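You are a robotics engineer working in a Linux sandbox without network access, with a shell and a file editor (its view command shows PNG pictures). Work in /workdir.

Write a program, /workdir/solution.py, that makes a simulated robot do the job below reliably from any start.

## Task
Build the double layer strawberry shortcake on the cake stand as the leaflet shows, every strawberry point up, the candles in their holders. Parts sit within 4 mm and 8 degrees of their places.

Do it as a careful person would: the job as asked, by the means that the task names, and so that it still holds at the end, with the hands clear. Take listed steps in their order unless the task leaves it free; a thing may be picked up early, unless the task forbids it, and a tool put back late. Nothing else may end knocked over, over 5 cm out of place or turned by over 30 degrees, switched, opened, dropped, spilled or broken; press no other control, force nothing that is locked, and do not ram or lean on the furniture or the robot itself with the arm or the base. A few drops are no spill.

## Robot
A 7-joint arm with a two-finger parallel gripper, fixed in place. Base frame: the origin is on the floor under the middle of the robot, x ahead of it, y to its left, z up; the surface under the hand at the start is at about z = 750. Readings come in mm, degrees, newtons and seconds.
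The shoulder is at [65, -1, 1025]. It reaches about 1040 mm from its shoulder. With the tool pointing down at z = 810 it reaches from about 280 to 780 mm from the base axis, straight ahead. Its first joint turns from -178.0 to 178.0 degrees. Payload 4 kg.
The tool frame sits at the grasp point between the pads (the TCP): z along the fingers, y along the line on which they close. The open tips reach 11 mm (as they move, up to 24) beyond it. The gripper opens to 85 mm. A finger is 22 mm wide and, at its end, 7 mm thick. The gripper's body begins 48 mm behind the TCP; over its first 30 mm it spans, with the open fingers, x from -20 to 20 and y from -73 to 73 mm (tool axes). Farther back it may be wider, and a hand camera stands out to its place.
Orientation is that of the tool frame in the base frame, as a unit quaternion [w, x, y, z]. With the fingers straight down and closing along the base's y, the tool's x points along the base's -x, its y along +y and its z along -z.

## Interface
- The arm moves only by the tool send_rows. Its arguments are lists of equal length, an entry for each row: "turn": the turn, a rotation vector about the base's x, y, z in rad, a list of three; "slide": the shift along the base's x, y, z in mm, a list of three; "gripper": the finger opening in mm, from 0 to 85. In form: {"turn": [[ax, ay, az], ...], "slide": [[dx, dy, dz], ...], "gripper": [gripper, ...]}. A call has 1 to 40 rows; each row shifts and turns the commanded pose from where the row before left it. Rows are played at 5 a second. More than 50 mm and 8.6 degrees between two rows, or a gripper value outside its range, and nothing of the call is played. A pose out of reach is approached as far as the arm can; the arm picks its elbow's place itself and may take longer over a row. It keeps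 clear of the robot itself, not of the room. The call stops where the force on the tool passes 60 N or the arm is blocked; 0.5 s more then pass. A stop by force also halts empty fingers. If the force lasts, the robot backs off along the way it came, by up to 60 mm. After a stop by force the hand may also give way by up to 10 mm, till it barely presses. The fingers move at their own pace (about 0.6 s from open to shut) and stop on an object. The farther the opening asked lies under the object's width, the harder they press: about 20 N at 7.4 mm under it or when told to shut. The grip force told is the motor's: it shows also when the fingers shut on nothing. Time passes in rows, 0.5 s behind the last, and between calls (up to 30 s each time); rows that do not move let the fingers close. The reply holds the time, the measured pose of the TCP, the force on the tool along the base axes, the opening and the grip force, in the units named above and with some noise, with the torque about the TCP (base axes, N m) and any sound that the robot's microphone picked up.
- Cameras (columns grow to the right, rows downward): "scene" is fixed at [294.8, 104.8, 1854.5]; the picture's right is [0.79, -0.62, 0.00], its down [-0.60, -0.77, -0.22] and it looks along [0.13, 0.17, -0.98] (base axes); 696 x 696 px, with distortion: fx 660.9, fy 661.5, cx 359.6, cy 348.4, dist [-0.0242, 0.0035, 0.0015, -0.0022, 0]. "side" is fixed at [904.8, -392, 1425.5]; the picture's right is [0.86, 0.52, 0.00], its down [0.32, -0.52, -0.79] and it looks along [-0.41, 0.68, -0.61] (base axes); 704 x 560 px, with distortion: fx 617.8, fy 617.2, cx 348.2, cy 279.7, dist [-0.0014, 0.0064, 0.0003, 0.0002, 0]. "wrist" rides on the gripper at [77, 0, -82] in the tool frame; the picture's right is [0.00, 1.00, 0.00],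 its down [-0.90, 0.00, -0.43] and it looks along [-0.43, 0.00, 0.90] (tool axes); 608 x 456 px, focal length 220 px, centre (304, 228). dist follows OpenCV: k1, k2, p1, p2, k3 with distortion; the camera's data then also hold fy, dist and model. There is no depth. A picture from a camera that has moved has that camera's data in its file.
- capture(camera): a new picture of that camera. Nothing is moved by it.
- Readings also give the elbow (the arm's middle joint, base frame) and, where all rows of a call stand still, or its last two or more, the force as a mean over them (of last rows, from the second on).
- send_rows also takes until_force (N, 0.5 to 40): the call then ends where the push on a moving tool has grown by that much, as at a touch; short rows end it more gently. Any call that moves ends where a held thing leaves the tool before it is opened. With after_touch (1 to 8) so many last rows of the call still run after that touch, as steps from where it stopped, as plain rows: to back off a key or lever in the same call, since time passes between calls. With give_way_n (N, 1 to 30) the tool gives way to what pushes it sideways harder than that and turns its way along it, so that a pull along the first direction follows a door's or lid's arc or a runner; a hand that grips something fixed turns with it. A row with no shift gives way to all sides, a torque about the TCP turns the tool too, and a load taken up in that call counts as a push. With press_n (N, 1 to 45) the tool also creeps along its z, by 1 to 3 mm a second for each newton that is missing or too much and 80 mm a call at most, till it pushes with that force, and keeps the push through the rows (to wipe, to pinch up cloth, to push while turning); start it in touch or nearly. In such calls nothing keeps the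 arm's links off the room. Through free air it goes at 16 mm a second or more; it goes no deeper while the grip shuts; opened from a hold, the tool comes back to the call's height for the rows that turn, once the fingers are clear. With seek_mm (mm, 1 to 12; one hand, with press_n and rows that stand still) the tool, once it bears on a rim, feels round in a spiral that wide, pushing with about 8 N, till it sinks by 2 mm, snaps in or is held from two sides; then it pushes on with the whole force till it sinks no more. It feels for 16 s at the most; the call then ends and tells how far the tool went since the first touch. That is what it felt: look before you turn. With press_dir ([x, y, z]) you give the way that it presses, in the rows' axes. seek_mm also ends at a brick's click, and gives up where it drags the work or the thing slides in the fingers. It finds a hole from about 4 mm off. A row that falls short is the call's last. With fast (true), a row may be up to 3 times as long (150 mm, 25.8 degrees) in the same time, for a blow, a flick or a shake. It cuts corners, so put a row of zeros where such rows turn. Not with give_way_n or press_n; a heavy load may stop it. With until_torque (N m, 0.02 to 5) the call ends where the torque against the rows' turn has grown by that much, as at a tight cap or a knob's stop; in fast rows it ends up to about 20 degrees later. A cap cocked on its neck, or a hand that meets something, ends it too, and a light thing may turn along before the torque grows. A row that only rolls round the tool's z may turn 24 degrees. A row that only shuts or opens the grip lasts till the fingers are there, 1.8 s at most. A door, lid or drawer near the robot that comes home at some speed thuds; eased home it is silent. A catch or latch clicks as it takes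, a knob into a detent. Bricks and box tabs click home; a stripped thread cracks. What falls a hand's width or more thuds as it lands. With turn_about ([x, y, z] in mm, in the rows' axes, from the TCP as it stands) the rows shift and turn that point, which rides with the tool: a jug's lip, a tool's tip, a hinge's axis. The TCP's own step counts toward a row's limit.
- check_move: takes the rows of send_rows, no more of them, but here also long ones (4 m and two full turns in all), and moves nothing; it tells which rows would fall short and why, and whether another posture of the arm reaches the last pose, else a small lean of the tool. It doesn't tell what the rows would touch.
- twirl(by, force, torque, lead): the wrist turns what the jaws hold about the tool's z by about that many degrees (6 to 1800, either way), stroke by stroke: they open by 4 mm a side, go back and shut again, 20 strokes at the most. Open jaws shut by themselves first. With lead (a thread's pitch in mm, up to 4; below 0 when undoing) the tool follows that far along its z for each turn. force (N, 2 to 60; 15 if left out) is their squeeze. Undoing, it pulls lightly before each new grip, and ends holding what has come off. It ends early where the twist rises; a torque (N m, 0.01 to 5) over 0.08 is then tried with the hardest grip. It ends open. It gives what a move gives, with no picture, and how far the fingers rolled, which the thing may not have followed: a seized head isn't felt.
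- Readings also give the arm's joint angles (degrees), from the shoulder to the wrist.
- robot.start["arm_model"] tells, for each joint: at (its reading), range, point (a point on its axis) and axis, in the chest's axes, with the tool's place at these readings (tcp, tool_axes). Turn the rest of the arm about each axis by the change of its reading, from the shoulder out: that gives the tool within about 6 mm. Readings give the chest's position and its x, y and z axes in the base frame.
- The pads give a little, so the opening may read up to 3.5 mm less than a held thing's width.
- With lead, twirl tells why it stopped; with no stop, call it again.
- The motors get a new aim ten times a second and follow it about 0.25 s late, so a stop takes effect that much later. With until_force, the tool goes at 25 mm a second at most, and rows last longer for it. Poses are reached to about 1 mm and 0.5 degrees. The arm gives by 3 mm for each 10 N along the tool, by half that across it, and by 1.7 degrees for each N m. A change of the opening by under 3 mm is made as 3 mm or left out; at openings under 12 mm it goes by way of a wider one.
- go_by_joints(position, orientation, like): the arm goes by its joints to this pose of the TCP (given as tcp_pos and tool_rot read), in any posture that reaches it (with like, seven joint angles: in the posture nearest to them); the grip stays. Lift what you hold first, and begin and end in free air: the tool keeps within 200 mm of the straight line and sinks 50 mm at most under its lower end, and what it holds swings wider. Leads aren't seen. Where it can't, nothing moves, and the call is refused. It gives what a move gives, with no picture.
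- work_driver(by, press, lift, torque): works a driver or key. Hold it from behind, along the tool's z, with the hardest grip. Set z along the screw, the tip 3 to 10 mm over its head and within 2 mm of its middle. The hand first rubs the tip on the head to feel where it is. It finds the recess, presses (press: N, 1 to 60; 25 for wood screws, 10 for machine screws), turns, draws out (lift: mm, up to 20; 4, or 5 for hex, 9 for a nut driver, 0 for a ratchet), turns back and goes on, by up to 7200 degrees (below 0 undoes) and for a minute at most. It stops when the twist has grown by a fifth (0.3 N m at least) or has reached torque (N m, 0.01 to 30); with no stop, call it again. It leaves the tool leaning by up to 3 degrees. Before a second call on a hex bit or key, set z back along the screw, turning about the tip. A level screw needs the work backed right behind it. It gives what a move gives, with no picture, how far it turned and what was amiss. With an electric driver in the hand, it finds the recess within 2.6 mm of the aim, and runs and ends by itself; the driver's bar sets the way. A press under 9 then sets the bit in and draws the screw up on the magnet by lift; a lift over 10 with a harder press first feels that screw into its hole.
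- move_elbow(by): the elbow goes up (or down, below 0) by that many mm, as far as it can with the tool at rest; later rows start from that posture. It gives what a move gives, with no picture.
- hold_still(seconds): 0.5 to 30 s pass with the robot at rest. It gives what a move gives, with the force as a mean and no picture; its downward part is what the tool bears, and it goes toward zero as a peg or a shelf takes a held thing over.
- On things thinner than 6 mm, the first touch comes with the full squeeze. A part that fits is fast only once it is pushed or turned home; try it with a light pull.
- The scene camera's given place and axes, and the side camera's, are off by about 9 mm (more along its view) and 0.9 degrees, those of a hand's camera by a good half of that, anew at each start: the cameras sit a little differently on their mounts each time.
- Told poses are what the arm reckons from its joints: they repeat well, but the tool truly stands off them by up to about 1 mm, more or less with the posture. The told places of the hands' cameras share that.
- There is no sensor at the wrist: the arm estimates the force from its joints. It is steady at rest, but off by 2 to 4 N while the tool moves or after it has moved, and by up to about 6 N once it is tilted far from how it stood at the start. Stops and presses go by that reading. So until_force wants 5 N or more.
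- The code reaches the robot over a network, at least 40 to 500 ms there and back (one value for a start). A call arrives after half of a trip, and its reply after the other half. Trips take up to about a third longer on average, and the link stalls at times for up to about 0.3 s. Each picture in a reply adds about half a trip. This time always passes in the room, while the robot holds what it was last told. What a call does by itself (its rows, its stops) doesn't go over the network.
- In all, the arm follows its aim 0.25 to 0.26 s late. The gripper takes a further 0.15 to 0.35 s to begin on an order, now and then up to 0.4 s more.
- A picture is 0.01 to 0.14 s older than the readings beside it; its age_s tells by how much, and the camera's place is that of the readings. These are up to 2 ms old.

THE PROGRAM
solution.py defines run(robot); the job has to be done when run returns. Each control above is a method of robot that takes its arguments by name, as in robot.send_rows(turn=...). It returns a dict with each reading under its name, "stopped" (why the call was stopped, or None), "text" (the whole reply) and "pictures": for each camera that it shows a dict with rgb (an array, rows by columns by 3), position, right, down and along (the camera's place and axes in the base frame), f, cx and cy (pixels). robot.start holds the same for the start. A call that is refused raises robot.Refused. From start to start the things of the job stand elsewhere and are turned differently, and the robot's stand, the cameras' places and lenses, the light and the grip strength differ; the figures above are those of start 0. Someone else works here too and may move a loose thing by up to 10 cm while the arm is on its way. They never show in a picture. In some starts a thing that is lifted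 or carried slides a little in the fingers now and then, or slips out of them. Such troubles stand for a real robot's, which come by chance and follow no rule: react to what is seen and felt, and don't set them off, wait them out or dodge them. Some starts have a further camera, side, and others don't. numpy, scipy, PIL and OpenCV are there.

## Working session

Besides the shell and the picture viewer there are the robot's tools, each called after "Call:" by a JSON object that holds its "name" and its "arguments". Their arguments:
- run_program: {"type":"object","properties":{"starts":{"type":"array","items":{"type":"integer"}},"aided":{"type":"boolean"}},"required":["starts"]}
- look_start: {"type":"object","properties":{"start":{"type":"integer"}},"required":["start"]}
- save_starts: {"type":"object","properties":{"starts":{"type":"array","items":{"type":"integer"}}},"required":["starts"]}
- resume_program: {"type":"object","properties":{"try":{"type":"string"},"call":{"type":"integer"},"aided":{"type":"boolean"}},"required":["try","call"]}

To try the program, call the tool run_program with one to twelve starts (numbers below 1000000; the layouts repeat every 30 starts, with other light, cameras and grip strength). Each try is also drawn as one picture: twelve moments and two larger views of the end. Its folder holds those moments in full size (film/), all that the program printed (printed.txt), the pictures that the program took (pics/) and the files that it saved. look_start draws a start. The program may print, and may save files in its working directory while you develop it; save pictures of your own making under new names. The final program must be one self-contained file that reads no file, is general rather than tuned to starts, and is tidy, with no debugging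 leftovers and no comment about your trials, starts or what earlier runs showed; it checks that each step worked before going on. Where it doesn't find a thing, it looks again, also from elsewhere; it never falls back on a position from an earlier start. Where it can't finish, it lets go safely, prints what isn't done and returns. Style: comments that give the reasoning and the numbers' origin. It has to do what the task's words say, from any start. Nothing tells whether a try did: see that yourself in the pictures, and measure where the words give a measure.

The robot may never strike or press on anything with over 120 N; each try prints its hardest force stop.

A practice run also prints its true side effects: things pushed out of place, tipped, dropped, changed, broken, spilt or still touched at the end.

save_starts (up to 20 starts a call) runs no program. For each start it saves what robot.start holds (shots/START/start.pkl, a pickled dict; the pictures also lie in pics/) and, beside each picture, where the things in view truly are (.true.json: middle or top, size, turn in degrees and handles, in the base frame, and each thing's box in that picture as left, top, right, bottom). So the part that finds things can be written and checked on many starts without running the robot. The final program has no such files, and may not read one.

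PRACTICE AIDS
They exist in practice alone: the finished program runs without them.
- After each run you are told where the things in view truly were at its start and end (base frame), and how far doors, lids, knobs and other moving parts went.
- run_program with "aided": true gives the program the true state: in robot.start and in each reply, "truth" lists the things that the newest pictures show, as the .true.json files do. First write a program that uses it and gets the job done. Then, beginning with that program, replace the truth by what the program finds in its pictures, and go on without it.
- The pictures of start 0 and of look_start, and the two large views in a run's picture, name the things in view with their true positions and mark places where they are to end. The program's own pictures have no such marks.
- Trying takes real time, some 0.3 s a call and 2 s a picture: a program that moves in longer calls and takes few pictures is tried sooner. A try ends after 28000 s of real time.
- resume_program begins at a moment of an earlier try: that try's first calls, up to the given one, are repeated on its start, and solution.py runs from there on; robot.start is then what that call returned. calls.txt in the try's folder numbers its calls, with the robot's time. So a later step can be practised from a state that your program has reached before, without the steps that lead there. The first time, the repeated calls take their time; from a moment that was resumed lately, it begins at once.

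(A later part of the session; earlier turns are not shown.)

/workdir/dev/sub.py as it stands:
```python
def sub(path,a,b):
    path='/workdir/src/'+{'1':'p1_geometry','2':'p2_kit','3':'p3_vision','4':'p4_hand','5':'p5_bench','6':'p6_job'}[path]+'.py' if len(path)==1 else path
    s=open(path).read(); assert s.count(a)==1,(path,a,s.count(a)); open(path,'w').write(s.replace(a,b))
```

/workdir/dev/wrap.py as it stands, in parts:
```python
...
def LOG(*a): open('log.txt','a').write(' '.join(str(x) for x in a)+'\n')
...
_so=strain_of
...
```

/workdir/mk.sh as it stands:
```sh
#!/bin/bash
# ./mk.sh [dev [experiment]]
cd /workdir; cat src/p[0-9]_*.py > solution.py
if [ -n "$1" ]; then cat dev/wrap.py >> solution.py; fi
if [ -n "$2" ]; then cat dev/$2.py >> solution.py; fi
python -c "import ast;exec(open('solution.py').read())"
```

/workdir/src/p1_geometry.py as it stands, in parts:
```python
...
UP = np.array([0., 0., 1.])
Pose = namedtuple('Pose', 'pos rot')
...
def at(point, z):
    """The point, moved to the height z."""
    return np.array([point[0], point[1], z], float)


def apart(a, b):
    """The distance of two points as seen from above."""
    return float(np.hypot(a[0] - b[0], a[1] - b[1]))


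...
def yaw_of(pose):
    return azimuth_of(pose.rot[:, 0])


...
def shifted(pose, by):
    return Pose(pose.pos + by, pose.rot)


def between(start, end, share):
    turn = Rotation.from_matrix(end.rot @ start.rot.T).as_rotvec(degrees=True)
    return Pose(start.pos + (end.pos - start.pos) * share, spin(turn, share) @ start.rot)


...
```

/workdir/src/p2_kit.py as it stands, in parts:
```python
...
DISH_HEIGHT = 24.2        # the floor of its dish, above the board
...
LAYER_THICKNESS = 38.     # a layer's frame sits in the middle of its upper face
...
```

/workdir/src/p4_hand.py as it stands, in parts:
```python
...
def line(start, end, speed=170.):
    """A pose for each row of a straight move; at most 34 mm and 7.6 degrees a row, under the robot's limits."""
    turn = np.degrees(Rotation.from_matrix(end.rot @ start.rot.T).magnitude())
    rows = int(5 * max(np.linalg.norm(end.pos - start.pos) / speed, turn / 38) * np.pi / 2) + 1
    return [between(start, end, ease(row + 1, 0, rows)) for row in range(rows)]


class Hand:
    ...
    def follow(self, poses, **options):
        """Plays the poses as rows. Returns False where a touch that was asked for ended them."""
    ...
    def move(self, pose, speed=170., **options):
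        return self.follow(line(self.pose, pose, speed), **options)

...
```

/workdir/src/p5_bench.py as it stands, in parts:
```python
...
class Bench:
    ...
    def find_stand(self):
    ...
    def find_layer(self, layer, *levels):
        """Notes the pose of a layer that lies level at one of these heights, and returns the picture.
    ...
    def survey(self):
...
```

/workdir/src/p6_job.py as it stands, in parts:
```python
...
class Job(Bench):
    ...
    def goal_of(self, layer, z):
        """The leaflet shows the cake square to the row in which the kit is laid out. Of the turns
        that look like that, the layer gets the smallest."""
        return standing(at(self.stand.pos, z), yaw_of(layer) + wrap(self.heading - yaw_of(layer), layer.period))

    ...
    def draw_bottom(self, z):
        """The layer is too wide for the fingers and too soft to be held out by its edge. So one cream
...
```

```bash
cd /workdir && cat src/p1_geometry.py src/p2_kit.py src/p3_vision.py; cat dev/wrap.py dev/g15.py
```

```text
import contextlib
import itertools
from collections import namedtuple

import cv2
import numpy as np
from scipy import ndimage
from scipy.optimize import least_squares
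from scipy.spatial.transform import Rotation

# ---------------------------------------------------------------------------------------------
# Geometry. Lengths are in mm, angles in degrees, forces in N, all in the base frame.
# ---------------------------------------------------------------------------------------------

UP = np.array([0., 0., 1.])
Pose = namedtuple('Pose', 'pos rot')


def flat(azimuth, length=1.):
    """The level vector of this direction and length."""
    return length * np.array([np.cos(np.radians(azimuth)), np.sin(np.radians(azimuth)), 0.])


def azimuth_of(vector):
    return np.degrees(np.arctan2(vector[1], vector[0]))


def wrap(angle, period=360.):
    return (angle + period / 2) % period - period / 2


def at(point, z):
    """The point, moved to the height z."""
    return np.array([point[0], point[1], z], float)


def apart(a, b):
    """The distance of two points as seen from above."""
    return float(np.hypot(a[0] - b[0], a[1] - b[1]))


def spin(axis, angle):
    return Rotation.from_rotvec(np.radians(angle) * np.asarray(axis, float)).as_matrix()


def standing(pos, yaw=0.):
    return Pose(np.array(pos, float), spin(UP, yaw))


def pointed(pos, axis):
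    """A pose of a round thing whose own z lies along `axis`."""
    return Pose(pos, spin(flat(azimuth_of(axis) + 90), np.degrees(np.arctan2(np.hypot(*axis[:2]), axis[2]))))


def yaw_of(pose):
    return azimuth_of(pose.rot[:, 0])


def tilt_of(pose):
    return np.degrees(np.arccos(np.clip(pose.rot[2, 2], -1, 1)))


def placed(pose, points):
    """Points of a body's own frame, for the body at this pose."""
    return pose.pos + np.asarray(points, float) @ pose.rot.T


def chain(outer, inner):
    return Pose(placed(outer, inner.pos), outer.rot @ inner.rot)


def inverse(pose):
    return Pose(-pose.pos @ pose.rot, pose.rot.T)


def turned(pose, rot, pivot):
    return Pose(pivot + rot @ (pose.pos - pivot), rot @ pose.rot)


def shifted(pose, by):
    return Pose(pose.pos + by, pose.rot)


def between(start, end, share):
    turn = Rotation.from_matrix(end.rot @ start.rot.T).as_rotvec(degrees=True)
    return Pose(start.pos + (end.pos - start.pos) * share, spin(turn, share) @ start.rot)


def varied(pose, change):
    """The pose, shifted by change[:3] and turned by change[3:] along and about its own axes."""
    return chain(pose, Pose(change[:3], spin(change[3:], 1.)))


# ---------------------------------------------------------------------------------------------
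# The kit. Sizes were measured in calibrated hand-camera pictures and by touch. Where a thing
# stands, and how high the board lies, is never assumed: that is looked up in every run.
# ---------------------------------------------------------------------------------------------

STAND_RADIUS = 122.7
RIM_HEIGHT = 28.7         # the stand's rim, above the board
DISH_HEIGHT = 24.2        # the floor of its dish, above the board
TIN_RADIUS = 62.          # each layer waits on an upturned tin that stands loose on the board
TIN_HEIGHT = 28.
LAYER_RADIUS = 97.5
LAYER_THICKNESS = 38.     # a layer's frame sits in the middle of its upper face
PEAK_HEIGHT = 32.6        # the cream peaks of the bottom layer, which carry the top layer
HOLDER_HEIGHT = 14.2
BERRY_WIDTH = 27.4
CANDLE_FOOT = 9.          # above the board, while the candle stands in its socket
SOCKET_DEPTH = 13.        # so much of it is hidden there, and again in its holder

PEAKS = [flat(22.5 + 45 * k, 80.) for k in range(8)]
GAPS = [flat(45 * k, 76.) for k in range(8)]          # the lower berries go between the peaks
RINGS = [flat(60 * k, 72.) for k in range(6)]         # the upper ones into rings of cream
HOLDERS = [flat(90 + 120 * k, 27.) for k in range(3)]

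# A shape is a list of convex parts. `contrast` is the mix of red, green and blue that is higher
# inside the part's outline than outside it, or None where the light decides which side is darker.
Part = namedtuple('Part', 'cloud contrast')


def lathe(profile, contrast, centre=np.zeros(3), steps=36):
    """A round part, from its (height, radius) pairs."""
    angles = np.linspace(0, 360, steps, endpoint=False)
    return Part(np.array([centre + flat(a, r) + z * UP for z, r in profile for a in angles]), contrast)


STAND = [lathe([(RIM_HEIGHT, STAND_RADIUS)], (-1, 0, 1), steps=120)]
PEAK_PARTS = [[lathe([(3.4, 15.5), (30.4, 10.2)], None, 1.007 * peak)] for peak in PEAKS]
MOUND = [lathe([(10., 37.3)], None, steps=60)]   # of cream, in the middle of the bottom layer
HOLDER_PARTS = ([lathe([(HOLDER_HEIGHT, 4.3)], (-1, -1, 0), holder) for holder in HOLDERS]
                + [lathe([(0, 7.7), (HOLDER_HEIGHT, 7.7)], (0, 1, -1.2), holder) for holder in HOLDERS])
RING_PARTS = [[lathe([(4.8, 14.4)], (-1, -1, -1), ring), lathe([(5.6, 20.6)], (1, 1, 1), ring)] for ring in RINGS]
BERRY = [lathe([(-1.2, 5.9), (.8, 8.5), (2.3, 10.6), (3.8, 12.1), (6, 13.2), (8.2, 13.6), (11, 13.7), (13.5, 13.3),
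                (16, 12.5), (19.6, 11), (23.7, 8.8), (26.5, 6.8), (28.9, 4.6)], (.6, -1, 0))]
# A candle's frame sits at its foot. Besides the whole of it, there is what stands out of a socket
# or holder, and what stands out of the fingers.
CANDLE = [lathe([(0, 2.), (3, 3.8), (65.5, 3.8), (68.5, 2.)], (1, -2, 1), steps=24)]
CANDLE_TOP = [lathe([(SOCKET_DEPTH, 3.85), (65.5, 3.8), (68.5, 2.)], (1, -2, 1), steps=24)]
CANDLE_END = [lathe([(0, 2.), (3, 3.8), (28, 3.8)], (1, -2, 1), steps=24)]


class Layer:
    """A sponge layer, and where it was last seen. It serves wherever a pose does."""

    pos = rot = None
    tin = None         # the middle of its tin's upper face
    touched = False    # until it is, it lies right over that tin
    strain = np.eye(3)

    @property
    def pose(self):
        return Pose(self.pos, self.rot)

    def note(self, pose):
        self.pos, self.rot = pose
        if not self.touched:
            self.tin = self.pos - LAYER_THICKNESS * UP

    def deform(self, strain):
        """From now on, all that is on the layer is taken to be moved by this matrix."""
        self.strain = strain
        self.shape = [Part(part.cloud @ strain, part.contrast) for part in type(self).shape]
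        self.knobs = [knob @ strain for knob in type(self).knobs]

    def aim(self, pose):
        """Moves the berries' places toward those of an unsquashed layer at this pose, as far as the cream lets them."""
        seats = np.array(type(self).places) @ self.strain
        ways = placed(chain(inverse(self), pose), type(self).places) - seats
        self.places = [seat + way * self.play / max(np.linalg.norm(way), self.play) for seat, way in zip(seats, ways)]


class BottomLayer(Layer):
    shape = sum(PEAK_PARTS, []) + MOUND
    marks = list(zip(PEAKS, PEAK_PARTS))   # these show how far it is squashed
    period = 45                            # it looks the same after a turn by so much
    places, play = GAPS, 3.                # of its berries, and how far the cream lets them be off these
    # What it is nudged by: the knobs, their width, and how high above the layer the tips meet them.
    knobs, knob_width, knob_height = PEAKS, 26.5, 8.
    friction_radius = 82.                  # from how far pushes of known length turn it


class TopLayer(Layer):
    shape = HOLDER_PARTS + sum(RING_PARTS, [])
    marks = list(zip(RINGS, RING_PARTS))
    period = 120
    places, play = [ring + UP for ring in RINGS], .5   # a berry sits 1 mm high in its ring
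    knobs, knob_width, knob_height = HOLDERS, 15.4, 6.
    friction_radius = 59.


class View:
    """A picture and its camera. `mount` corrects the told camera pose, in the camera's axes."""

    def __init__(self, picture, mount=np.zeros(6)):
        axes = np.column_stack([picture['right'], picture['down'], picture['along']])
        self.told = Pose(np.array(picture['position'], float), Rotation.from_matrix(axes).as_matrix())
        self.camera = varied(self.told, mount)
        self.focal = np.array([picture['f'], picture.get('fy', picture['f'])])
        # The told centre counts from the corner of the first pixel, arrays from its middle.
        self.centre = np.array([picture['cx'], picture['cy']]) - .5
        self.rgb = cv2.GaussianBlur(picture['rgb'].astype(np.float32), (0, 0), .7)
        # Ratios of colours are differences of logarithms; the offset calms the grain in the dark.
        self.log = np.log(self.rgb + 10)

    def project(self, points, camera=None):
        camera = self.camera if camera is None else camera
        local = (points - camera.pos) @ camera.rot
        return local[..., :2] / np.maximum(local[..., 2:], 1.) * self.focal + self.centre

    def ray(self, pixel):
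        return self.camera.rot @ np.append((pixel - self.centre) / self.focal, 1.)

    def on_level(self, pixel, z):
        ray = self.ray(pixel)
        return self.camera.pos + ray * (z - self.camera.pos[2]) / ray[2]

    def shows(self, pixels, margin=2):
        size = np.array(self.rgb.shape[1::-1])
        return np.all((pixels >= margin) & (pixels < size - 1 - margin), axis=-1)


def sample(image, pixels):
    """The image's values at an array (rows, columns, 2) of pixels."""
    return cv2.remap(image, pixels.astype(np.float32), None, cv2.INTER_LINEAR, borderMode=cv2.BORDER_REPLICATE)


def outline(view, part, pose):
    """Evenly spread points on a part's outline, in the body's frame, and their outward normals in the picture."""
    pixels = view.project(placed(pose, part.cloud))
    corner = cv2.convexHull(pixels.astype(np.float32), returnPoints=False).ravel()
    corner = np.append(corner, corner[0])
    sides = np.diff(pixels[corner], axis=0)
    length = np.linalg.norm(sides, axis=1) + 1e-9
    ends = np.cumsum(length)
    along = np.linspace(0, ends[-1], int(np.clip(ends[-1] / 2.5, 20, 160)), endpoint=False)
    k = np.searchsorted(ends, along)
    rest = ((ends[k] - along) / length[k])[:, None]
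    points = part.cloud[corner[k]] * rest + part.cloud[corner[k + 1]] * (1 - rest)
    return points, sides[k, ::-1] * [1, -1] / length[k, None]


Edges = namedtuple('Edges', 'view points normals pixels weights')


def find_edges(view, shape, pose, reach):
    """For each point of the outline, the strongest step of colour within `reach` pixels across it."""
    offsets = np.arange(-reach - 1, reach + 1.01, .5)
    middles = offsets[1:-1]
    found = []
    for part in shape:
        points, normals = outline(view, part, pose)
        pixels = view.project(placed(pose, points))
        profile = sample(view.rgb, pixels[:, None] + normals[:, None] * offsets[:, None])
        step = profile[:, :-2] - profile[:, 2:]
        step = np.linalg.norm(step, axis=2) if part.contrast is None else np.maximum(step @ part.contrast, 1e-6)
        best = middles[np.argmax(step * np.exp(-.5 * (middles / reach) ** 2), axis=1)]
        step = step * (abs(middles - best[:, None]) <= 1.5)
        height = step.max(axis=1)
        crest = np.maximum(step - .5 * height[:, None], 0) + 1e-9
        # Faint steps count less; 3 grey levels a pixel is about the cameras' grain.
        weights = np.minimum(height / max(np.median(height), 3.), 1.) * view.shows(pixels)
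        found.append((points, normals, pixels + normals * (crest @ middles / crest.sum(axis=1))[:, None], weights))
    return Edges(view, *map(np.concatenate, zip(*found)))


def edge_gaps(edges, pose, camera=None):
    """How many pixels each found edge lies inside the body's outline."""
    return ((edges.view.project(placed(pose, edges.points), camera) - edges.pixels) * edges.normals).sum(axis=1)


def fit(views, shape, pose, free, reaches=(6, 3, 2)):
    """Moves a shape's outline onto the edges in the pictures. `free` lists the entries of `varied`
    that may change. Returns the pose and the share of the outline that then lies on an edge."""
    basis = np.eye(6)[list(free)]
    for reach in reaches:
        found = [find_edges(view, shape, pose, reach) for view in views]
        weights = np.concatenate([edges.weights for edges in found])

        def gaps(x):
            return np.concatenate([edge_gaps(edges, varied(pose, x @ basis)) for edges in found])

        # The faint pull toward no change keeps a freedom that the pictures do not show at rest.
        x = least_squares(lambda x: np.append(weights * gaps(x), .02 * x), np.zeros(len(basis)),
                          loss='cauchy', f_scale=reach / 4, max_nfev=15).x
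        share = np.mean(weights * (abs(gaps(x)) < 1))
        pose = varied(pose, x @ basis)
    return pose, share


def blobs(mask, least):
    """The pixels of each patch of the mask that has at least so many."""
    labels, _ = ndimage.label(ndimage.binary_fill_holes(mask))
    found = []
    for k, box in enumerate(ndimage.find_objects(labels)):
        rows, columns = np.nonzero(labels[box] == k + 1)
        if len(rows) >= least:
            found.append(np.column_stack([columns + box[1].start, rows + box[0].start]))
    return found


def find_discs(view, mix, z, radius, around, span, hidden=.25):
    """Level discs whose `mix` of log colours is higher than that of their surroundings, the clearest
    first, as (contrast, centre). The contrast must hold all the way round but for the `hidden`
    share, which the corners of the leaflet and the links of the arm do not manage."""
    cell = 4
    steps = np.arange(-span - radius, span + radius, cell)
    grid = np.dstack([*np.meshgrid(steps + around[0], steps + around[1]), np.full((len(steps),) * 2, z)])
    pixels = view.project(grid)
    plan = ndimage.gaussian_filter(sample(view.log @ np.float32(mix), pixels), 1.)

    def beside(angle, distance):
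        return np.roll(plan, -np.round(flat(angle, distance / cell)[1::-1]).astype(int), axis=(0, 1))

    falls = [beside(a, radius - 12) - beside(a, radius + 12) for a in range(0, 360, 15)]
    score = np.quantile(falls, hidden, axis=0) + .1 * np.mean(falls, axis=0)
    score *= view.shows(pixels) & (np.linalg.norm(grid[..., :2] - around[:2], axis=2) < span)
    peaks = (score == ndimage.maximum_filter(score, int(2 * radius / cell))) & (score > .1)
    return sorted(zip(score[peaks], grid[peaks]), key=lambda disc: -disc[0])


def fit_layer(view, layer, z, span=21):
    """Fits a layer that lies level at this height, within `span` of where it was and turned any way.
    Returns its pose, and by how many standard deviations that beats the other poses tried."""
    slopes = np.dstack([cv2.Sobel(view.log, -1, *order) for order in ((1, 0), (0, 1))])
    edginess = ndimage.gaussian_filter(np.sqrt(np.linalg.norm(slopes, axis=2)), 1.)
    edginess -= ndimage.gaussian_filter(edginess, 5.)
    if isinstance(layer, BottomLayer):   # its berries would pass for peaks
        edginess[ndimage.binary_dilation(red_mask(view), iterations=4)] = 0
    steps = np.arange(-span, span + 1, 3.)
    shifts = np.array([[x, y, 0] for x in steps for y in steps])
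< truncated 51 characters >r) + turn) for turn in np.arange(-layer.period / 2, layer.period / 2, 2.5)]
    outlines = [placed(pose, np.concatenate([outline(view, part, pose)[0] for part in layer.shape])) for pose in poses]
    scores = np.array([sample(edginess, view.project(points + shifts[:, None])).mean(axis=1) for points in outlines])
    turn, shift = np.unravel_index(scores.argmax(), scores.shape)
    pose, _ = fit([view], layer.shape, shifted(poses[turn], shifts[shift]), (0, 1, 5), (4, 3, 2, 2))
    return pose, (scores.max() - scores.mean()) / scores.std()


def fit_near(view, layer, spot=np.zeros(3)):
    """A layer's pose for close work at a spot of it, by the parts there alone: a ring, or the holders round its middle."""
    parts = [part for part in layer.shape if apart(part.cloud.mean(axis=0), spot) < 28]
    return fit([view], parts, layer.pose, (0, 1), (4, 2))[0] if parts else layer.pose


def strain_of(view, layer):
    """A pinch can leave the whole sponge a few percent narrower, which takes its marks out of their
    circle. Returns that as a matrix. Up to 0.7 % is what a layer that was never touched seems to have."""
    spots = np.array([spot[:2] for spot, _ in layer.marks])
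    seen = np.array([placed(chain(inverse(layer), fit([view], parts, layer.pose, (0, 1))[0]), spot)[:2] for spot, parts in layer.marks])
    _, (wide, narrow), axes = np.linalg.svd(np.linalg.lstsq(spots, seen, rcond=None)[0])
    across = at(axes[1], 0)
    return np.eye(3) - max(1 - narrow / wide - .007, 0) * np.outer(across, across)


def pinkness(view):
    """log(R B / G G): about 0 for wood, cream and steel, 0.5 to 0.9 for the candles, over 1 for the
    berries and under -0.6 for the holders. The median takes out the camera's colour cast."""
    pink = view.log @ np.float32([1, -2, 1])
    return pink - np.median(pink)


def red_mask(view):
    """Berries are the only things both pinker than a candle and twice as red as blue."""
    red = (pinkness(view) > .6) & (view.log[..., 0] - view.log[..., 2] > .75)
    return ndimage.binary_opening(ndimage.binary_fill_holes(red), iterations=2)


def pink_mask(view):
    pink = (pinkness(view) > .35) & (view.log[..., 0] - view.log[..., 2] < .9) & (view.rgb[..., 0] > 60)
    return pink & ~ndimage.binary_dilation(red_mask(view), iterations=4)


def covered(view, shape, poses):
    """The pixels of things at these poses."""
    mask = np.zeros(view.rgb.shape[:2], np.uint8)
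    for pose in poses:
        pixels = view.project(placed(pose, shape[0].cloud))
        if view.shows(pixels).any():
            cv2.fillConvexPoly(mask, cv2.convexHull(np.clip(pixels, -2000, 2000).round().astype(np.int32)), 1)
    return mask > 0


def crossing(views, patches):
    """The point that is nearest to the rays through the middles of the patches."""
    rays = [view.ray(patch.mean(axis=0)) for view, patch in zip(views, patches)]
    across = [np.eye(3) - np.outer(ray, ray) / (ray @ ray) for ray in rays]
    return np.linalg.solve(sum(across), sum(a @ view.camera.pos for a, view in zip(across, views)))


def fit_stray_berry(views, patches):
    """Tries the berry standing, lying in eight directions and upside down, and keeps the best fit.
    Its outline is nearly round from any side, so a close call goes to standing, as most do."""
    middle = crossing(views, patches)
    axes = [UP, -UP] + [flat(azimuth) for azimuth in range(0, 360, 45)]
    return max((fit(views, BERRY, pointed(middle - 13 * axis, axis), range(5), (5, 3, 2, 2)) for axis in axes),
               key=lambda fitted: fitted[1] + .07 * (tilt_of(fitted[0]) < 12))


def fit_stray_candle(views, patches):
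    """The candle lies in the plane through each camera and the long axis of its patch. Its ends are
    shaped alike, so the wick has to tell which is the top."""
    planes = []
    for view, patch in zip(views, patches):
        middle = patch.mean(axis=0)
        _, spread, axes = np.linalg.svd(patch - middle, full_matrices=False)
        planes.append(np.cross(view.ray(middle), view.ray(middle + axes[0] * (spread[0] - spread[1]))))
    axis = np.linalg.svd(planes)[2][-1]
    middle = crossing(views, patches)
    # Where an end is hidden, the middle of the patch is not that of the candle.
    pose, share = max((fit(views, CANDLE, pointed(middle - half * axis, axis), range(5)) for half in (34, 24, 44)),
                      key=lambda fitted: fitted[1])

    def wick(candle):   # how much the line 2 to 6 mm beyond the top differs from both its sides
        total = 0.
        for view in views:
            pixels = view.project(placed(candle, np.outer(np.linspace(70.5, 74.5, 9), UP)))
            along = pixels[-1] - pixels[0]
            across = 2.5 * along[::-1] * [1, -1] / (np.linalg.norm(along) + 1e-9)
            left, line, right = sample(view.log, np.array([pixels - across, pixels, pixels + across])).mean(axis=2)
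            total += np.sqrt(np.maximum((line - left) * (line - right), 0)).mean()
        return total

    return max(pose, pointed(placed(pose, 68.5 * UP), -pose.rot[:, 2]), key=wick), share


# `area` is the least that counts as such a thing in a picture, in square mm: a third of a berry,
# and a fifth of a candle. `radius` is the height of its middle when it lies.
Kind = namedtuple('Kind', 'name shape mask area radius fit')
BERRIES = Kind('berry', BERRY, red_mask, 210., 13., fit_stray_berry)
CANDLES = Kind('candle', CANDLE, pink_mask, 100., 4., fit_stray_candle)


def find_rims(view, board, around, span=150, hidden=.25):
    """Roughly where the picture shows the stand, by its blue rim: a list of one place or none."""
    discs = find_discs(view, (-1, 0, 1), board + RIM_HEIGHT, STAND_RADIUS, around, span, hidden)
    # The rim's contrast with the board is about 0.6.
    return [at(centre, board) for contrast, centre in discs[:1] if contrast > .3]


def calibrate(views, stand):
    """Finds how the hand camera sits on its mount, from berries that stand on the board and were seen
    from many sides, and from the stand's wide rim, which tells distances best. Returns that and the
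    berries' places, or None."""
    board = stand.pos[2]
    shapes, spots, sightings = [], [], []
    for view in views:
        targets = [(BERRY, at(view.on_level(patch.mean(axis=0), board + 13), board), (4, 2), .7)
                   for patch in blobs(red_mask(view), 50) if view.shows(patch, 4).all()]
        targets += [(STAND, spot, (10, 4, 2), .8) for spot in find_rims(view, board, stand.pos)]
        for shape, spot, reaches, least in targets:
            pose, share = fit([view], shape, standing(spot), (0, 1, 2), reaches)
            if share > least and abs(pose.pos[2] - board) < 40:
                # The berries stand 7 cm apart, and the uncorrected camera errs by less than 3 cm.
                if all(apart(spot, other) > 30 for other in spots):
                    shapes.append(shape)
                    spots.append(spot)
                k = np.argmin([apart(spot, other) for other in spots])
                sightings.append((k, find_edges(view, shape, pose, 2)))
    if len(sightings) < 2 * len(spots) or len(spots) < 6:
        return None

    def gaps(x):
        return np.concatenate([edges.weights * edge_gaps(edges, standing(at(x[6 + 2 * k:], board)),
                                                         varied(edges.view.told, x[:6])) for k, edges in sightings])

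    x = np.append(np.zeros(6), np.array(spots)[:, :2])
    for loss in ('soft_l1', 'cauchy'):   # the second one lets go of a thing that was moved meanwhile
        x = least_squares(gaps, x, loss=loss, f_scale=.5, x_scale='jac', max_nfev=40).x
    if np.median(abs(gaps(x))) > .5:
        return None
    return x[:6], [at(spot, board) for shape, spot in zip(shapes, x[6:].reshape(-1, 2)) if shape is BERRY]




# ---- development wrapper ----
import pickle, sys, traceback
np.set_printoptions(precision=1,suppress=True,linewidth=200)
def LOG(*a): open('log.txt','a').write(' '.join(str(x) for x in a)+'\n')
def caller():
    f=sys._getframe(2)
    while f and (f.f_code.co_name in ('look','look_down','approach','follow','move','travel','rise','settle','grip','release','wait','mean_squeeze','w','<listcomp>','swing','lookouts','<lambda>','<genexpr>','wrapped') ): f=f.f_back
    return f.f_code.co_name
class Proxy:
    def __init__(s,robot): s.r=robot; s.start=robot.start; s.Refused=robot.Refused; s.n=0; s.state=robot.start; s.truth=robot.start.get('truth',[]); s.calls=0
    def capture(s,camera):
        r=s.r.capture(camera=camera); s.n+=1; s.calls+=1; pic=dict(r['pictures'][camera]); pic['rgb']=None; tag=caller(); s.truth=r.get('truth',[])
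        pickle.dump(dict(pic=pic,truth=s.truth,mount=JOB.mount,board=JOB.board,state={k:v for k,v in s.state.items() if k not in('pictures','truth','arm_model')},png=cv2.imencode('.png',r['pictures'][camera]['rgb'])[1]),open(f'{s.n:03d}_{tag}.pkl','wb'))
        LOG(f"#{s.n} c{s.calls} t{s.state['time']:.0f} {tag}",s.state['tcp_pos'],f"w{s.state['width']}/{s.state['grip_force']}",'F',s.state['force'])
        return r
    def __getattr__(s,n):
        def call(**k):
            s.calls+=1; r=getattr(s.r,n)(**k)
            if 'tcp_pos' in r: s.state=r
            if r.get('stopped'): LOG('  STOP',caller(),r['stopped'][:60],r['tcp_pos'],r['width'],r['grip_force'])
            elif n=='hold_still' or n=='send_rows' and not np.any(k['slide']): LOG('  grip',caller(),round(k.get('gripper',[-1])[0],1),f"-> {r['width']}/{r['grip_force']}",'Fz',r['force'][2])
            return r
        return call
_fit=fit; DEPTH=[0]
def fit(views,shape,pose,free,*a,**k):
    p,s=_fit(views,shape,pose,free,*a,**k); who=sys._getframe(1).f_code.co_name
    name={id(v):n for n,v in globals().items() if n in('STAND','BOTTOM','TOP','BERRY','CANDLE','CANDLE_END','CANDLE_TOP')}.get(id(shape),'BOTTOM' if len(shape)==9 else 'TOP')
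    if who=='fit_layer': who='find_layer' if sys._getframe(3).f_code.co_name!='approach' else 'approach'
    if who not in ('calibrate','fit_layer') and not who.startswith('<'):
        key={'STAND':'stand','BOTTOM':'bottom','TOP':'top','BERRY':'straw'}.get(name,'?'); c=p.pos+p.rot[:,2]*{'STAND':15,'BOTTOM':-3.5,'TOP':-12,'BERRY':15}.get(name,0)
        T=[t for t in PROXY.truth if key in t['name']]; o=''
        if T:
            t=min(T,key=lambda t:np.linalg.norm(c-t['centre'])); o=f"| vs truth {c-t['centre']} tilt {t['tilt']}"+(f" yaw {t['yaw']}" if key in('top','bottom') else '')
        LOG(f'    fit {who} {name}',p.pos,'moved',p.pos-pose.pos,f'yaw {yaw_of(p):.1f} tilt {tilt_of(p):.1f} share {s:.2f}',o)
    return p,s
_fl=fit_layer
def fit_layer(*a):
    r=_fl(*a); LOG(f'    lead {r[1]:.1f} off {apart(r[0].pos,a[1].pos):.1f}'); return r
_so=strain_of
def strain_of(*a):
    r=_so(*a); LOG(f'    strain {type(a[1]).__name__} {100*(3-np.trace(r)):.1f}'); return r
_init=Job.__init__
BOTTOM,TOP=BottomLayer.shape,TopLayer.shape
def init(self,robot):
    global JOB; JOB=self; _init(self,robot)
Job.__init__=init
def traced(name):
    f=getattr(Job,name)
    def wrapped(self,*a,**k):
        if name in SAVE: pickle.dump({k:(tuple(v) if isinstance(v,Pose) else [v.pos,v.rot,v.tin,v.touched,v.places,v.knobs,[p.cloud for p in v.shape]] if isinstance(v,Layer) else v) for k,v in vars(self).items() if k not in('robot','hand')}|{'opening':self.hand.opening},open(f'state_{PROXY.calls:03d}_{name}.pk','wb'))
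        LOG('>',name,f"c{PROXY.calls} t{PROXY.state['time']:.0f}",*((a[0].rot@a[1],a[2]) if name=='nudge' else ()))
        try: r=f(self,*a,**k)
        except Trouble as e: LOG('  RAISE',name,repr(e)); raise
        if name=='nudge': r=a[0]
        if name in('nudge','inspect','feel_candle') and r is not None: LOG('  =',name,r.pos,f'yaw {yaw_of(r):.1f} axis',r.rot[:,2]*100,[(t['centre'],t['yaw'],t['tilt']) for t in PROXY.truth if np.linalg.norm(t['centre']-r.pos)<25])
        if name=='place_berry': LOG('  = error',round(apart(r,placed(*a)),2))
        if name=='survey': LOG('  mount',self.mount,'board',round(self.board,1),'strength',0,len(self.loose['berry']),np.array(self.loose['candle']).tolist())
        return r
    setattr(Job,name,wrapped)
SAVE=('place_bottom','place_top','place_candle','fill')
for n in SAVE+('survey','place_berry','recover_berry','nudge','inspect','put_on_tin','feel_candle','pick_lying_candle','insert_candle','check_berries','pinch_holder','check_cake'):
    if hasattr(Job,n): traced(n)
def restore(job,path):
    d=pickle.load(open(path,'rb')); job.hand.opening=d.pop('opening')
    for k,v in d.items():
        if k in('top','bottom'): L=getattr(job,k); L.pos,L.rot,L.tin,L.touched=v[:4]; len(v)>4 and vars(L).update(places=v[4],knobs=v[5],shape=[Part(c,p.contrast) for c,p in zip(v[6],L.shape)])
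        else: setattr(job,k,Pose(*v) if isinstance(v,tuple) else v)
_run=run
def run(robot):
    global PROXY; PROXY=Proxy(robot)
    try: (globals().get('experiment') or _run)(PROXY)
    except Exception: LOG(traceback.format_exc()); raise

def experiment(robot):
    job=Job(robot); hand=job.hand; job.survey(); layer=job.bottom
    z=job.board+DISH_HEIGHT+LAYER_THICKNESS; goal=job.goal_of(layer,z)
    lead = azimuth_of(goal.pos - layer.pos) - (yaw_of(layer) + yaw_of(goal)) / 2
    peak = min(PEAKS, key=lambda peak: abs(wrap(azimuth_of(peak) - lead)))
    azimuth = facing(yaw_of(layer) + azimuth_of(peak)+RADIAL, placed(layer, peak))
    grasp = Pose(peak + (TIP + 2.3) * UP, pointing(azimuth - yaw_of(layer)))
    job.approach(layer, shifted(chain(layer, grasp), 50 * UP), 40.)
    start, end = chain(layer, grasp), chain(goal, grasp)
    layer.touched = True
    hand.move(start, 60.)
    for opening in (25.5, 19): hand.grip(opening, 8)
    t0=hand.readings['time']
    def note():
        r=f" t{hand.readings['time']-t0:.0f} {hand.width}/{hand.squeeze}"+('STOP' if hand.readings['stopped'] else '')
        job.look(); T=[t for t in robot.truth if 'bottom' in t['name']]; L=chain(hand.pose,inverse(grasp))
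        if T: r+=f" [z{T[0]['centre'][2]:.0f} ti{T[0]['tilt']} y{wrap(T[0]['yaw']-yaw_of(L),45):.0f}]"
        return r
    o=note()
    raised = max(start.pos[2], end.pos[2]) + 8
    a,b=Pose(at(start.pos, raised), start.rot),Pose(at(end.pos, raised), end.rot)
    def play(poses):
        steps=list(zip([hand.pose]+poses,poses))
        hand.readings=robot.r.send_rows(turn=[Rotation.from_matrix(b.rot @ a.rot.T).as_rotvec().tolist() for a, b in steps],slide=[(b.pos - a.pos).tolist() for a, b in steps], gripper=[hand.opening] * len(steps))
    play(line(start,a,20.)); o+=note()
    way=line(a,b,22.)
    for k in range(0,len(way),13):
        play(way[k:k+13]); o+=note()
    play(line(hand.pose,shifted(end,UP),20.)); o+=note()
    hand.release(40); hand.rise(45)
    left = chain(hand.pose, inverse(grasp)); layer.note(standing(at(left.pos, z), yaw_of(left)))
    view=job.find_layer(layer,z)
    LOG('trial',o,f'sq {100*(3-np.trace(_so(view,layer))):.1f} off',layer.pos-goal.pos,round(yaw_of(layer)-yaw_of(goal),1))
RADIAL=90
```

```bash
cd /workdir && ls runs | tail -40; ls dev; nproc
```

```text
072_start45
072_start91
073_start100
073_start121
073_start123
073_start125
073_start129
073_start133
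073_start136
073_start30
073_start40
073_start43
073_start79
073_start91
074_start100
074_start30
074_start40
074_start43
074_start45
074_start91
075_start100
075_start152
075_start154
075_start155
075_start157
075_start158
075_start162
075_start164
075_start167
075_start30
075_start40
075_start43
076_start125
076_start30
076_start40
076_start43
077_start125
077_start30
077_start40
077_start43
b1.py
ba0.py
c1.py
c2.py
c3.py
cal1.py
cal2.py
cal3.py
cal4.py
cand1.py
car.sh
col.py
common.py
crop.py
dent.py
dent2.py
dent3.py
dent4.py
dim1.py
dim2.py
dim3.py
dim4.py
ds.py
e1.py
e10.py
e11.py
e2.py
e3.py
e4.py
e5.py
e6.py
e7.py
e8.py
e9.py
f1.py
fw.py
g1.py
g10.py
g11.py
g12.py
g13.py
g14.py
g15.py
g2.py
g3.py
geo.py
h1.py
he0.npy
k1.py
k10.py
k11.py
k12.py
k13.py
k14.py
k2.py
k3.py
k4.py
k5.py
k6.py
k7.py
k8.py
k9.py
leaf.py
leafplane.npy
lib0.py
lib1.py
m1.py
m2.py
m3.py
m4.py
m5.py
mont.py
mount.pkl
mount2.pkl
mount_lin.pkl
mount_lin2.pkl
mount_log.pkl
mount_nrm.pkl
moved.py
moved2.py
moved3.py
nud.py
rd.py
reach.py
rect.py
s1.py
s10.py
s11.py
s12.py
s2.py
s3.py
s4.py
s5.py
s6.py
s7.py
s8.py
s9.py
score.py
shapes0.py
shares.py
sl.py
sl2.py
sub.py
t1.py
t10.py
t11.py
t12.py
t13.py
t14.py
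t15.py
t16.py
t2.py
t20.py
t21.py
t22.py
t23.py
t24.py
t25.py
t27.py
t28.py
t29.py
t3.py
t30.py
t31.py
t32.py
t33.py
t34.py
t35.py
t36.py
t4.py
t5.py
t6.py
t7.py
t8.py
t9.py
tilt1.py
tin.py
tin2.py
track.py
ub.py
ub2.py
ub3.py
v1.py
w1.py
wrap.py
2
```

```bash
cd /workdir && for d in runs/076_*; do echo $d; grep -h trial $d/log.txt; done; grep -n "draw_bottom\|place_bottom" -A14 runs/075_start40/log.txt | head -40; cat runs/075_start40/calls.txt | sed -n 40,60p | cut -c1-200
```

```text
runs/076_start125
trial  t0 20.2/6.9 [z825 ti0 y-0] t2 20.2/7.6 [z828 ti2 y-1] t6 20.2/6.3 [z829 ti3 y-0] t10 20.2/6.6 [z829 ti2 y-1] t14 20.2/5.7 [z829 ti2 y1] t17 20.2/6.6 [z829 ti2 y0] t21 20.2/6.5 [z829 ti2 y2] t25 20.2/6.8 [z829 ti1 y4] t29 20.2/7.0 [z827 ti3 y5] t32 20.2/6.1 [z826 ti3 y5] t35 20.2/6.5 [z821 ti0 y5] sq 2.9 off [-6.2 -2.4  0. ] 5.0
runs/076_start30
trial  t0 20.8/7.7 [z825 ti0 y-0] t2 20.5/7.0 [z829 ti3 y-0] t5 20.5/6.6 [z829 ti3 y0] t8 20.5/6.6 [z829 ti2 y1] t12 20.5/7.2 [z829 ti2 y1] t15 20.5/6.4 [z829 ti2 y1] t19 20.5/6.2 [z829 ti2 y3] t22 20.5/6.3 [z829 ti1 y5] t25 20.5/6.0 [z826 ti2 y6] t28 20.5/6.2 [z826 ti3 y6] t30 20.5/5.8 [z821 ti0 y6] sq 0.9 off [-7.7 -2.5  0. ] 6.3
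runs/076_start40
trial  t0 20.3/8.7 [z825 ti0 y-0] t2 20.0/7.6 [z829 ti3 y-0] t6 20.0/7.1 [z829 ti3 y0] t10 20.0/6.6 [z829 ti2 y-0] t14 20.0/6.9 [z830 ti3 y0] t19 20.0/6.1 [z829 ti2 y-1] t22 20.0/6.6 [z823 ti7 y1] t26 20.0/5.6 [z828 ti1 y4] t30 20.0/5.5 [z829 ti1 y6] t35 19.5/5.9 [z829 ti1 y7] t39 19.5/5.8 [z826 ti2 y7] t41 19.5/5.6 [z825 ti2 y8] t43 19.5/5.7 [z821 ti1 y8] sq 3.8 off [-10.3  -2.5   0. ] 7.5
runs/076_start43
trial  t0 20.5/6.3 [z825 ti0 y-0] t2 20.5/6.4 [z828 ti2 y-0] t6 20.5/6.0 [z829 ti3 y1] t10 20.5/5.8 [z829 ti2 y0] t14 20.5/6.0 [z829 ti2 y1] t18 20.5/6.2 [z829 ti2 y1] t22 20.5/6.3 [z829 ti2 y3] t26 20.5/5.8 [z829 ti1 y5] t29 20.5/5.6 [z828 ti2 y6] t33 20.5/5.8 [z826 ti3 y7] t35 20.5/5.5 [z822 ti0 y6] sq 1.5 off [-8.1 -2.9  0. ] 6.4
24:> place_bottom c27 t84
25:#12 c29 t90 draw_bottom [414.7, 505.0, 903.6] w40.3/0.0 F [0.1, 1.2, 0.0]
26-    fit approach BOTTOM [372.3 572.3 827.9] moved [0.9 0.1 0. ] yaw 10.0 tilt 0.0 share 0.40 | vs truth [ 0.3  0.3 -0.6] tilt 0 yaw -35.0
27-    lead 15.8 off 0.9
28:  grip draw_bottom 25.5 -> 25.6/1.7 Fz 2.2
29:  grip draw_bottom 19.0 -> 20.0/6.9 Fz 2.7
30:  STOP draw_bottom stopped in row 15: the held thing left the tool; the command [583.9, 282.2, 862.0] 28.8 0.0
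31:  grip draw_bottom -1 -> 19.5/3.3 Fz 0.5
32:  STOP draw_bottom stopped in row 5: the held thing left the tool; the commande [585.5, 280.8, 861.5] 20.3 3.5
33:  grip draw_bottom -1 -> 17.9/37.1 Fz 2.0
34:  grip draw_bottom 40.0 -> 40.0/0.0 Fz 1.3
35-#13 c45 t141 find_stand [504.2, 320.9, 937.3] w85.1/0.0 F [1.9, 1.4, 0.5]
36-    fit find_stand STAND [555.4 353.1 761.9] moved [4.5 0.5 0. ] yaw 0.0 tilt 0.0 share 0.86 | vs truth [-0.6  0.1 -0.1] tilt 0
37-#14 c47 t144 find_layer [506.0, 320.1, 934.8] w85.1/0.0 F [1.8, -0.2, 1.1]
38-    fit find_layer BOTTOM [550.4 355.  824.1] moved [1.1 0.9 0. ] yaw 5.3 tilt 0.0 share 0.38 | vs truth [ 2.4  2.  -0.4] tilt 0 yaw -39.0
39-    lead 7.7 off 7.9
40-#15 c49 t146 find_layer [498.9, 321.6, 936.0] w85.1/0.0 F [2.6, 0.8, -0.1]
41-    fit find_layer BOTTOM [550.8 354.9 824.1] moved [ 0.4 -0.   0. ] yaw 6.9 tilt 0.0 share 0.35 | vs truth [ 2.8  1.9 -0.4] tilt 0 yaw -39.0
42-    lead 9.3 off 0.4
43-#16 c51 t148 find_layer [498.8, 321.7, 934.7] w85.1/0.1 F [1.7, 1.0, 0.5]
44-    fit find_layer BOTTOM [551.  354.8 824.1] moved [ 0.2 -0.2  0. ] yaw 6.3 tilt 0.0 share 0.34 | vs truth [ 3.   1.8 -0.4] tilt 0 yaw -39.0
45-    lead 8.6 off 0.2
46-#17 c53 t151 find_layer [498.7, 321.7, 934.9] w85.1/0.0 F [0.1, 1.4, 0.7]
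47-    fit find_layer BOTTOM [550.9 355.  824.1] moved [-0.1  0.2  0. ] yaw 6.7 tilt 0.0 share 0.34 | vs truth [ 2.9  2.  -0.4] tilt 0 yaw -39.0
48-    lead 9.3 off 0.2
40 129.5 s send_rows
41 131.8 s send_rows
42 134.5 s send_rows
43 136.6 s send_rows
44 141.4 s send_rows
45 141.9 s capture
46 143.7 s send_rows
47 144.1 s capture
48 146.0 s send_rows
49 146.3 s capture
50 148.5 s send_rows
51 148.8 s capture
52 150.8 s send_rows
53 151.2 s capture
54 155.5 s send_rows
55 157.9 s send_rows
56 161.9 s send_rows
57 163.3 s send_rows
58 165.0 s send_rows
59 169.4 s send_rows
60 171.6 s send_rows
```

```bash
cd /workdir && rm -rf src_old8 && cp -r src src_old8 && cat dev/sub.py && python - <<'EOF'
exec(open('dev/sub.py').read())
sub('6', '''        raised = max(start.pos[2], end.pos[2]) + 8
        with contextlib.suppress(Dropped):
            hand.move(Pose(at(start.pos, raised), start.rot), 20.)
            # Drawn faster than about 25 mm/s, the layer takes the loose tin along.
            hand.move(Pose(at(end.pos, raised), end.rot), 22.)
            hand.move(shifted(end, UP), 20.)
''', '''        raised, length = max(start.pos[2], end.pos[2]) + 8, apart(start.pos, end.pos)
        way = line(start, Pose(at(start.pos, raised), start.rot), 20.)
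        # Drawn faster than about 25 mm/s (5 mm a row), the layer takes the loose tin along. For the last 100 mm
        # the stand bears it; then it is let down and drawn briskly, as the peak slowly creeps out of the pinch.
        for rest in (*np.arange(length, 100, -4.4), *np.linspace(min(length, 100), 0, 10)):
            pose = between(end, start, rest / length)
            way.append(Pose(at(pose.pos, np.interp(rest, (60, 100), (end.pos[2] + 1, raised))), pose.rot))
        with contextlib.suppress(Dropped):
            hand.follow(way)
''')
EOF
cat > dev/g16.py <<'EOF'

def experiment(robot):
    job=Job(robot); hand=job.hand; job.survey(); layer=job.bottom
    z=job.board+DISH_HEIGHT+LAYER_THICKNESS; goal=job.goal_of(layer,z)
    o=[f'len {apart(layer.pos,goal.pos):.0f} yaw {yaw_of(layer)-yaw_of(goal):.0f}']
    send=robot.r.send_rows
    class R:
        def __init__(s,r): s.r=r
        def __getattr__(s,n): return getattr(s.r,n)
        def send_rows(s,**k):
            r=s.r.send_rows(**k)
            if k['gripper'][0]<20: o.append(f"t{r['time']:.0f} {r['width']}/{r['grip_force']}"+('STOP' if r['stopped'] else ''))
            return r
    r0=robot.r; robot.r=R(r0)
    job.draw_bottom(z); robot.r=r0
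    job.find_stand(); goal=job.goal_of(layer,z)
    view=job.find_layer(layer,z)
    LOG('trial',*o,f'sq {100*(3-np.trace(_so(view,layer))):.1f} off',layer.pos-goal.pos,round(yaw_of(layer)-yaw_of(goal),1))
EOF
./mk.sh dev g16
```

```text
def sub(path,a,b):
    path='/workdir/src/'+{'1':'p1_geometry','2':'p2_kit','3':'p3_vision','4':'p4_hand','5':'p5_bench','6':'p6_job'}[path]+'.py' if len(path)==1 else path
    s=open(path).read(); assert s.count(a)==1,(path,a,s.count(a)); open(path,'w').write(s.replace(a,b))
```

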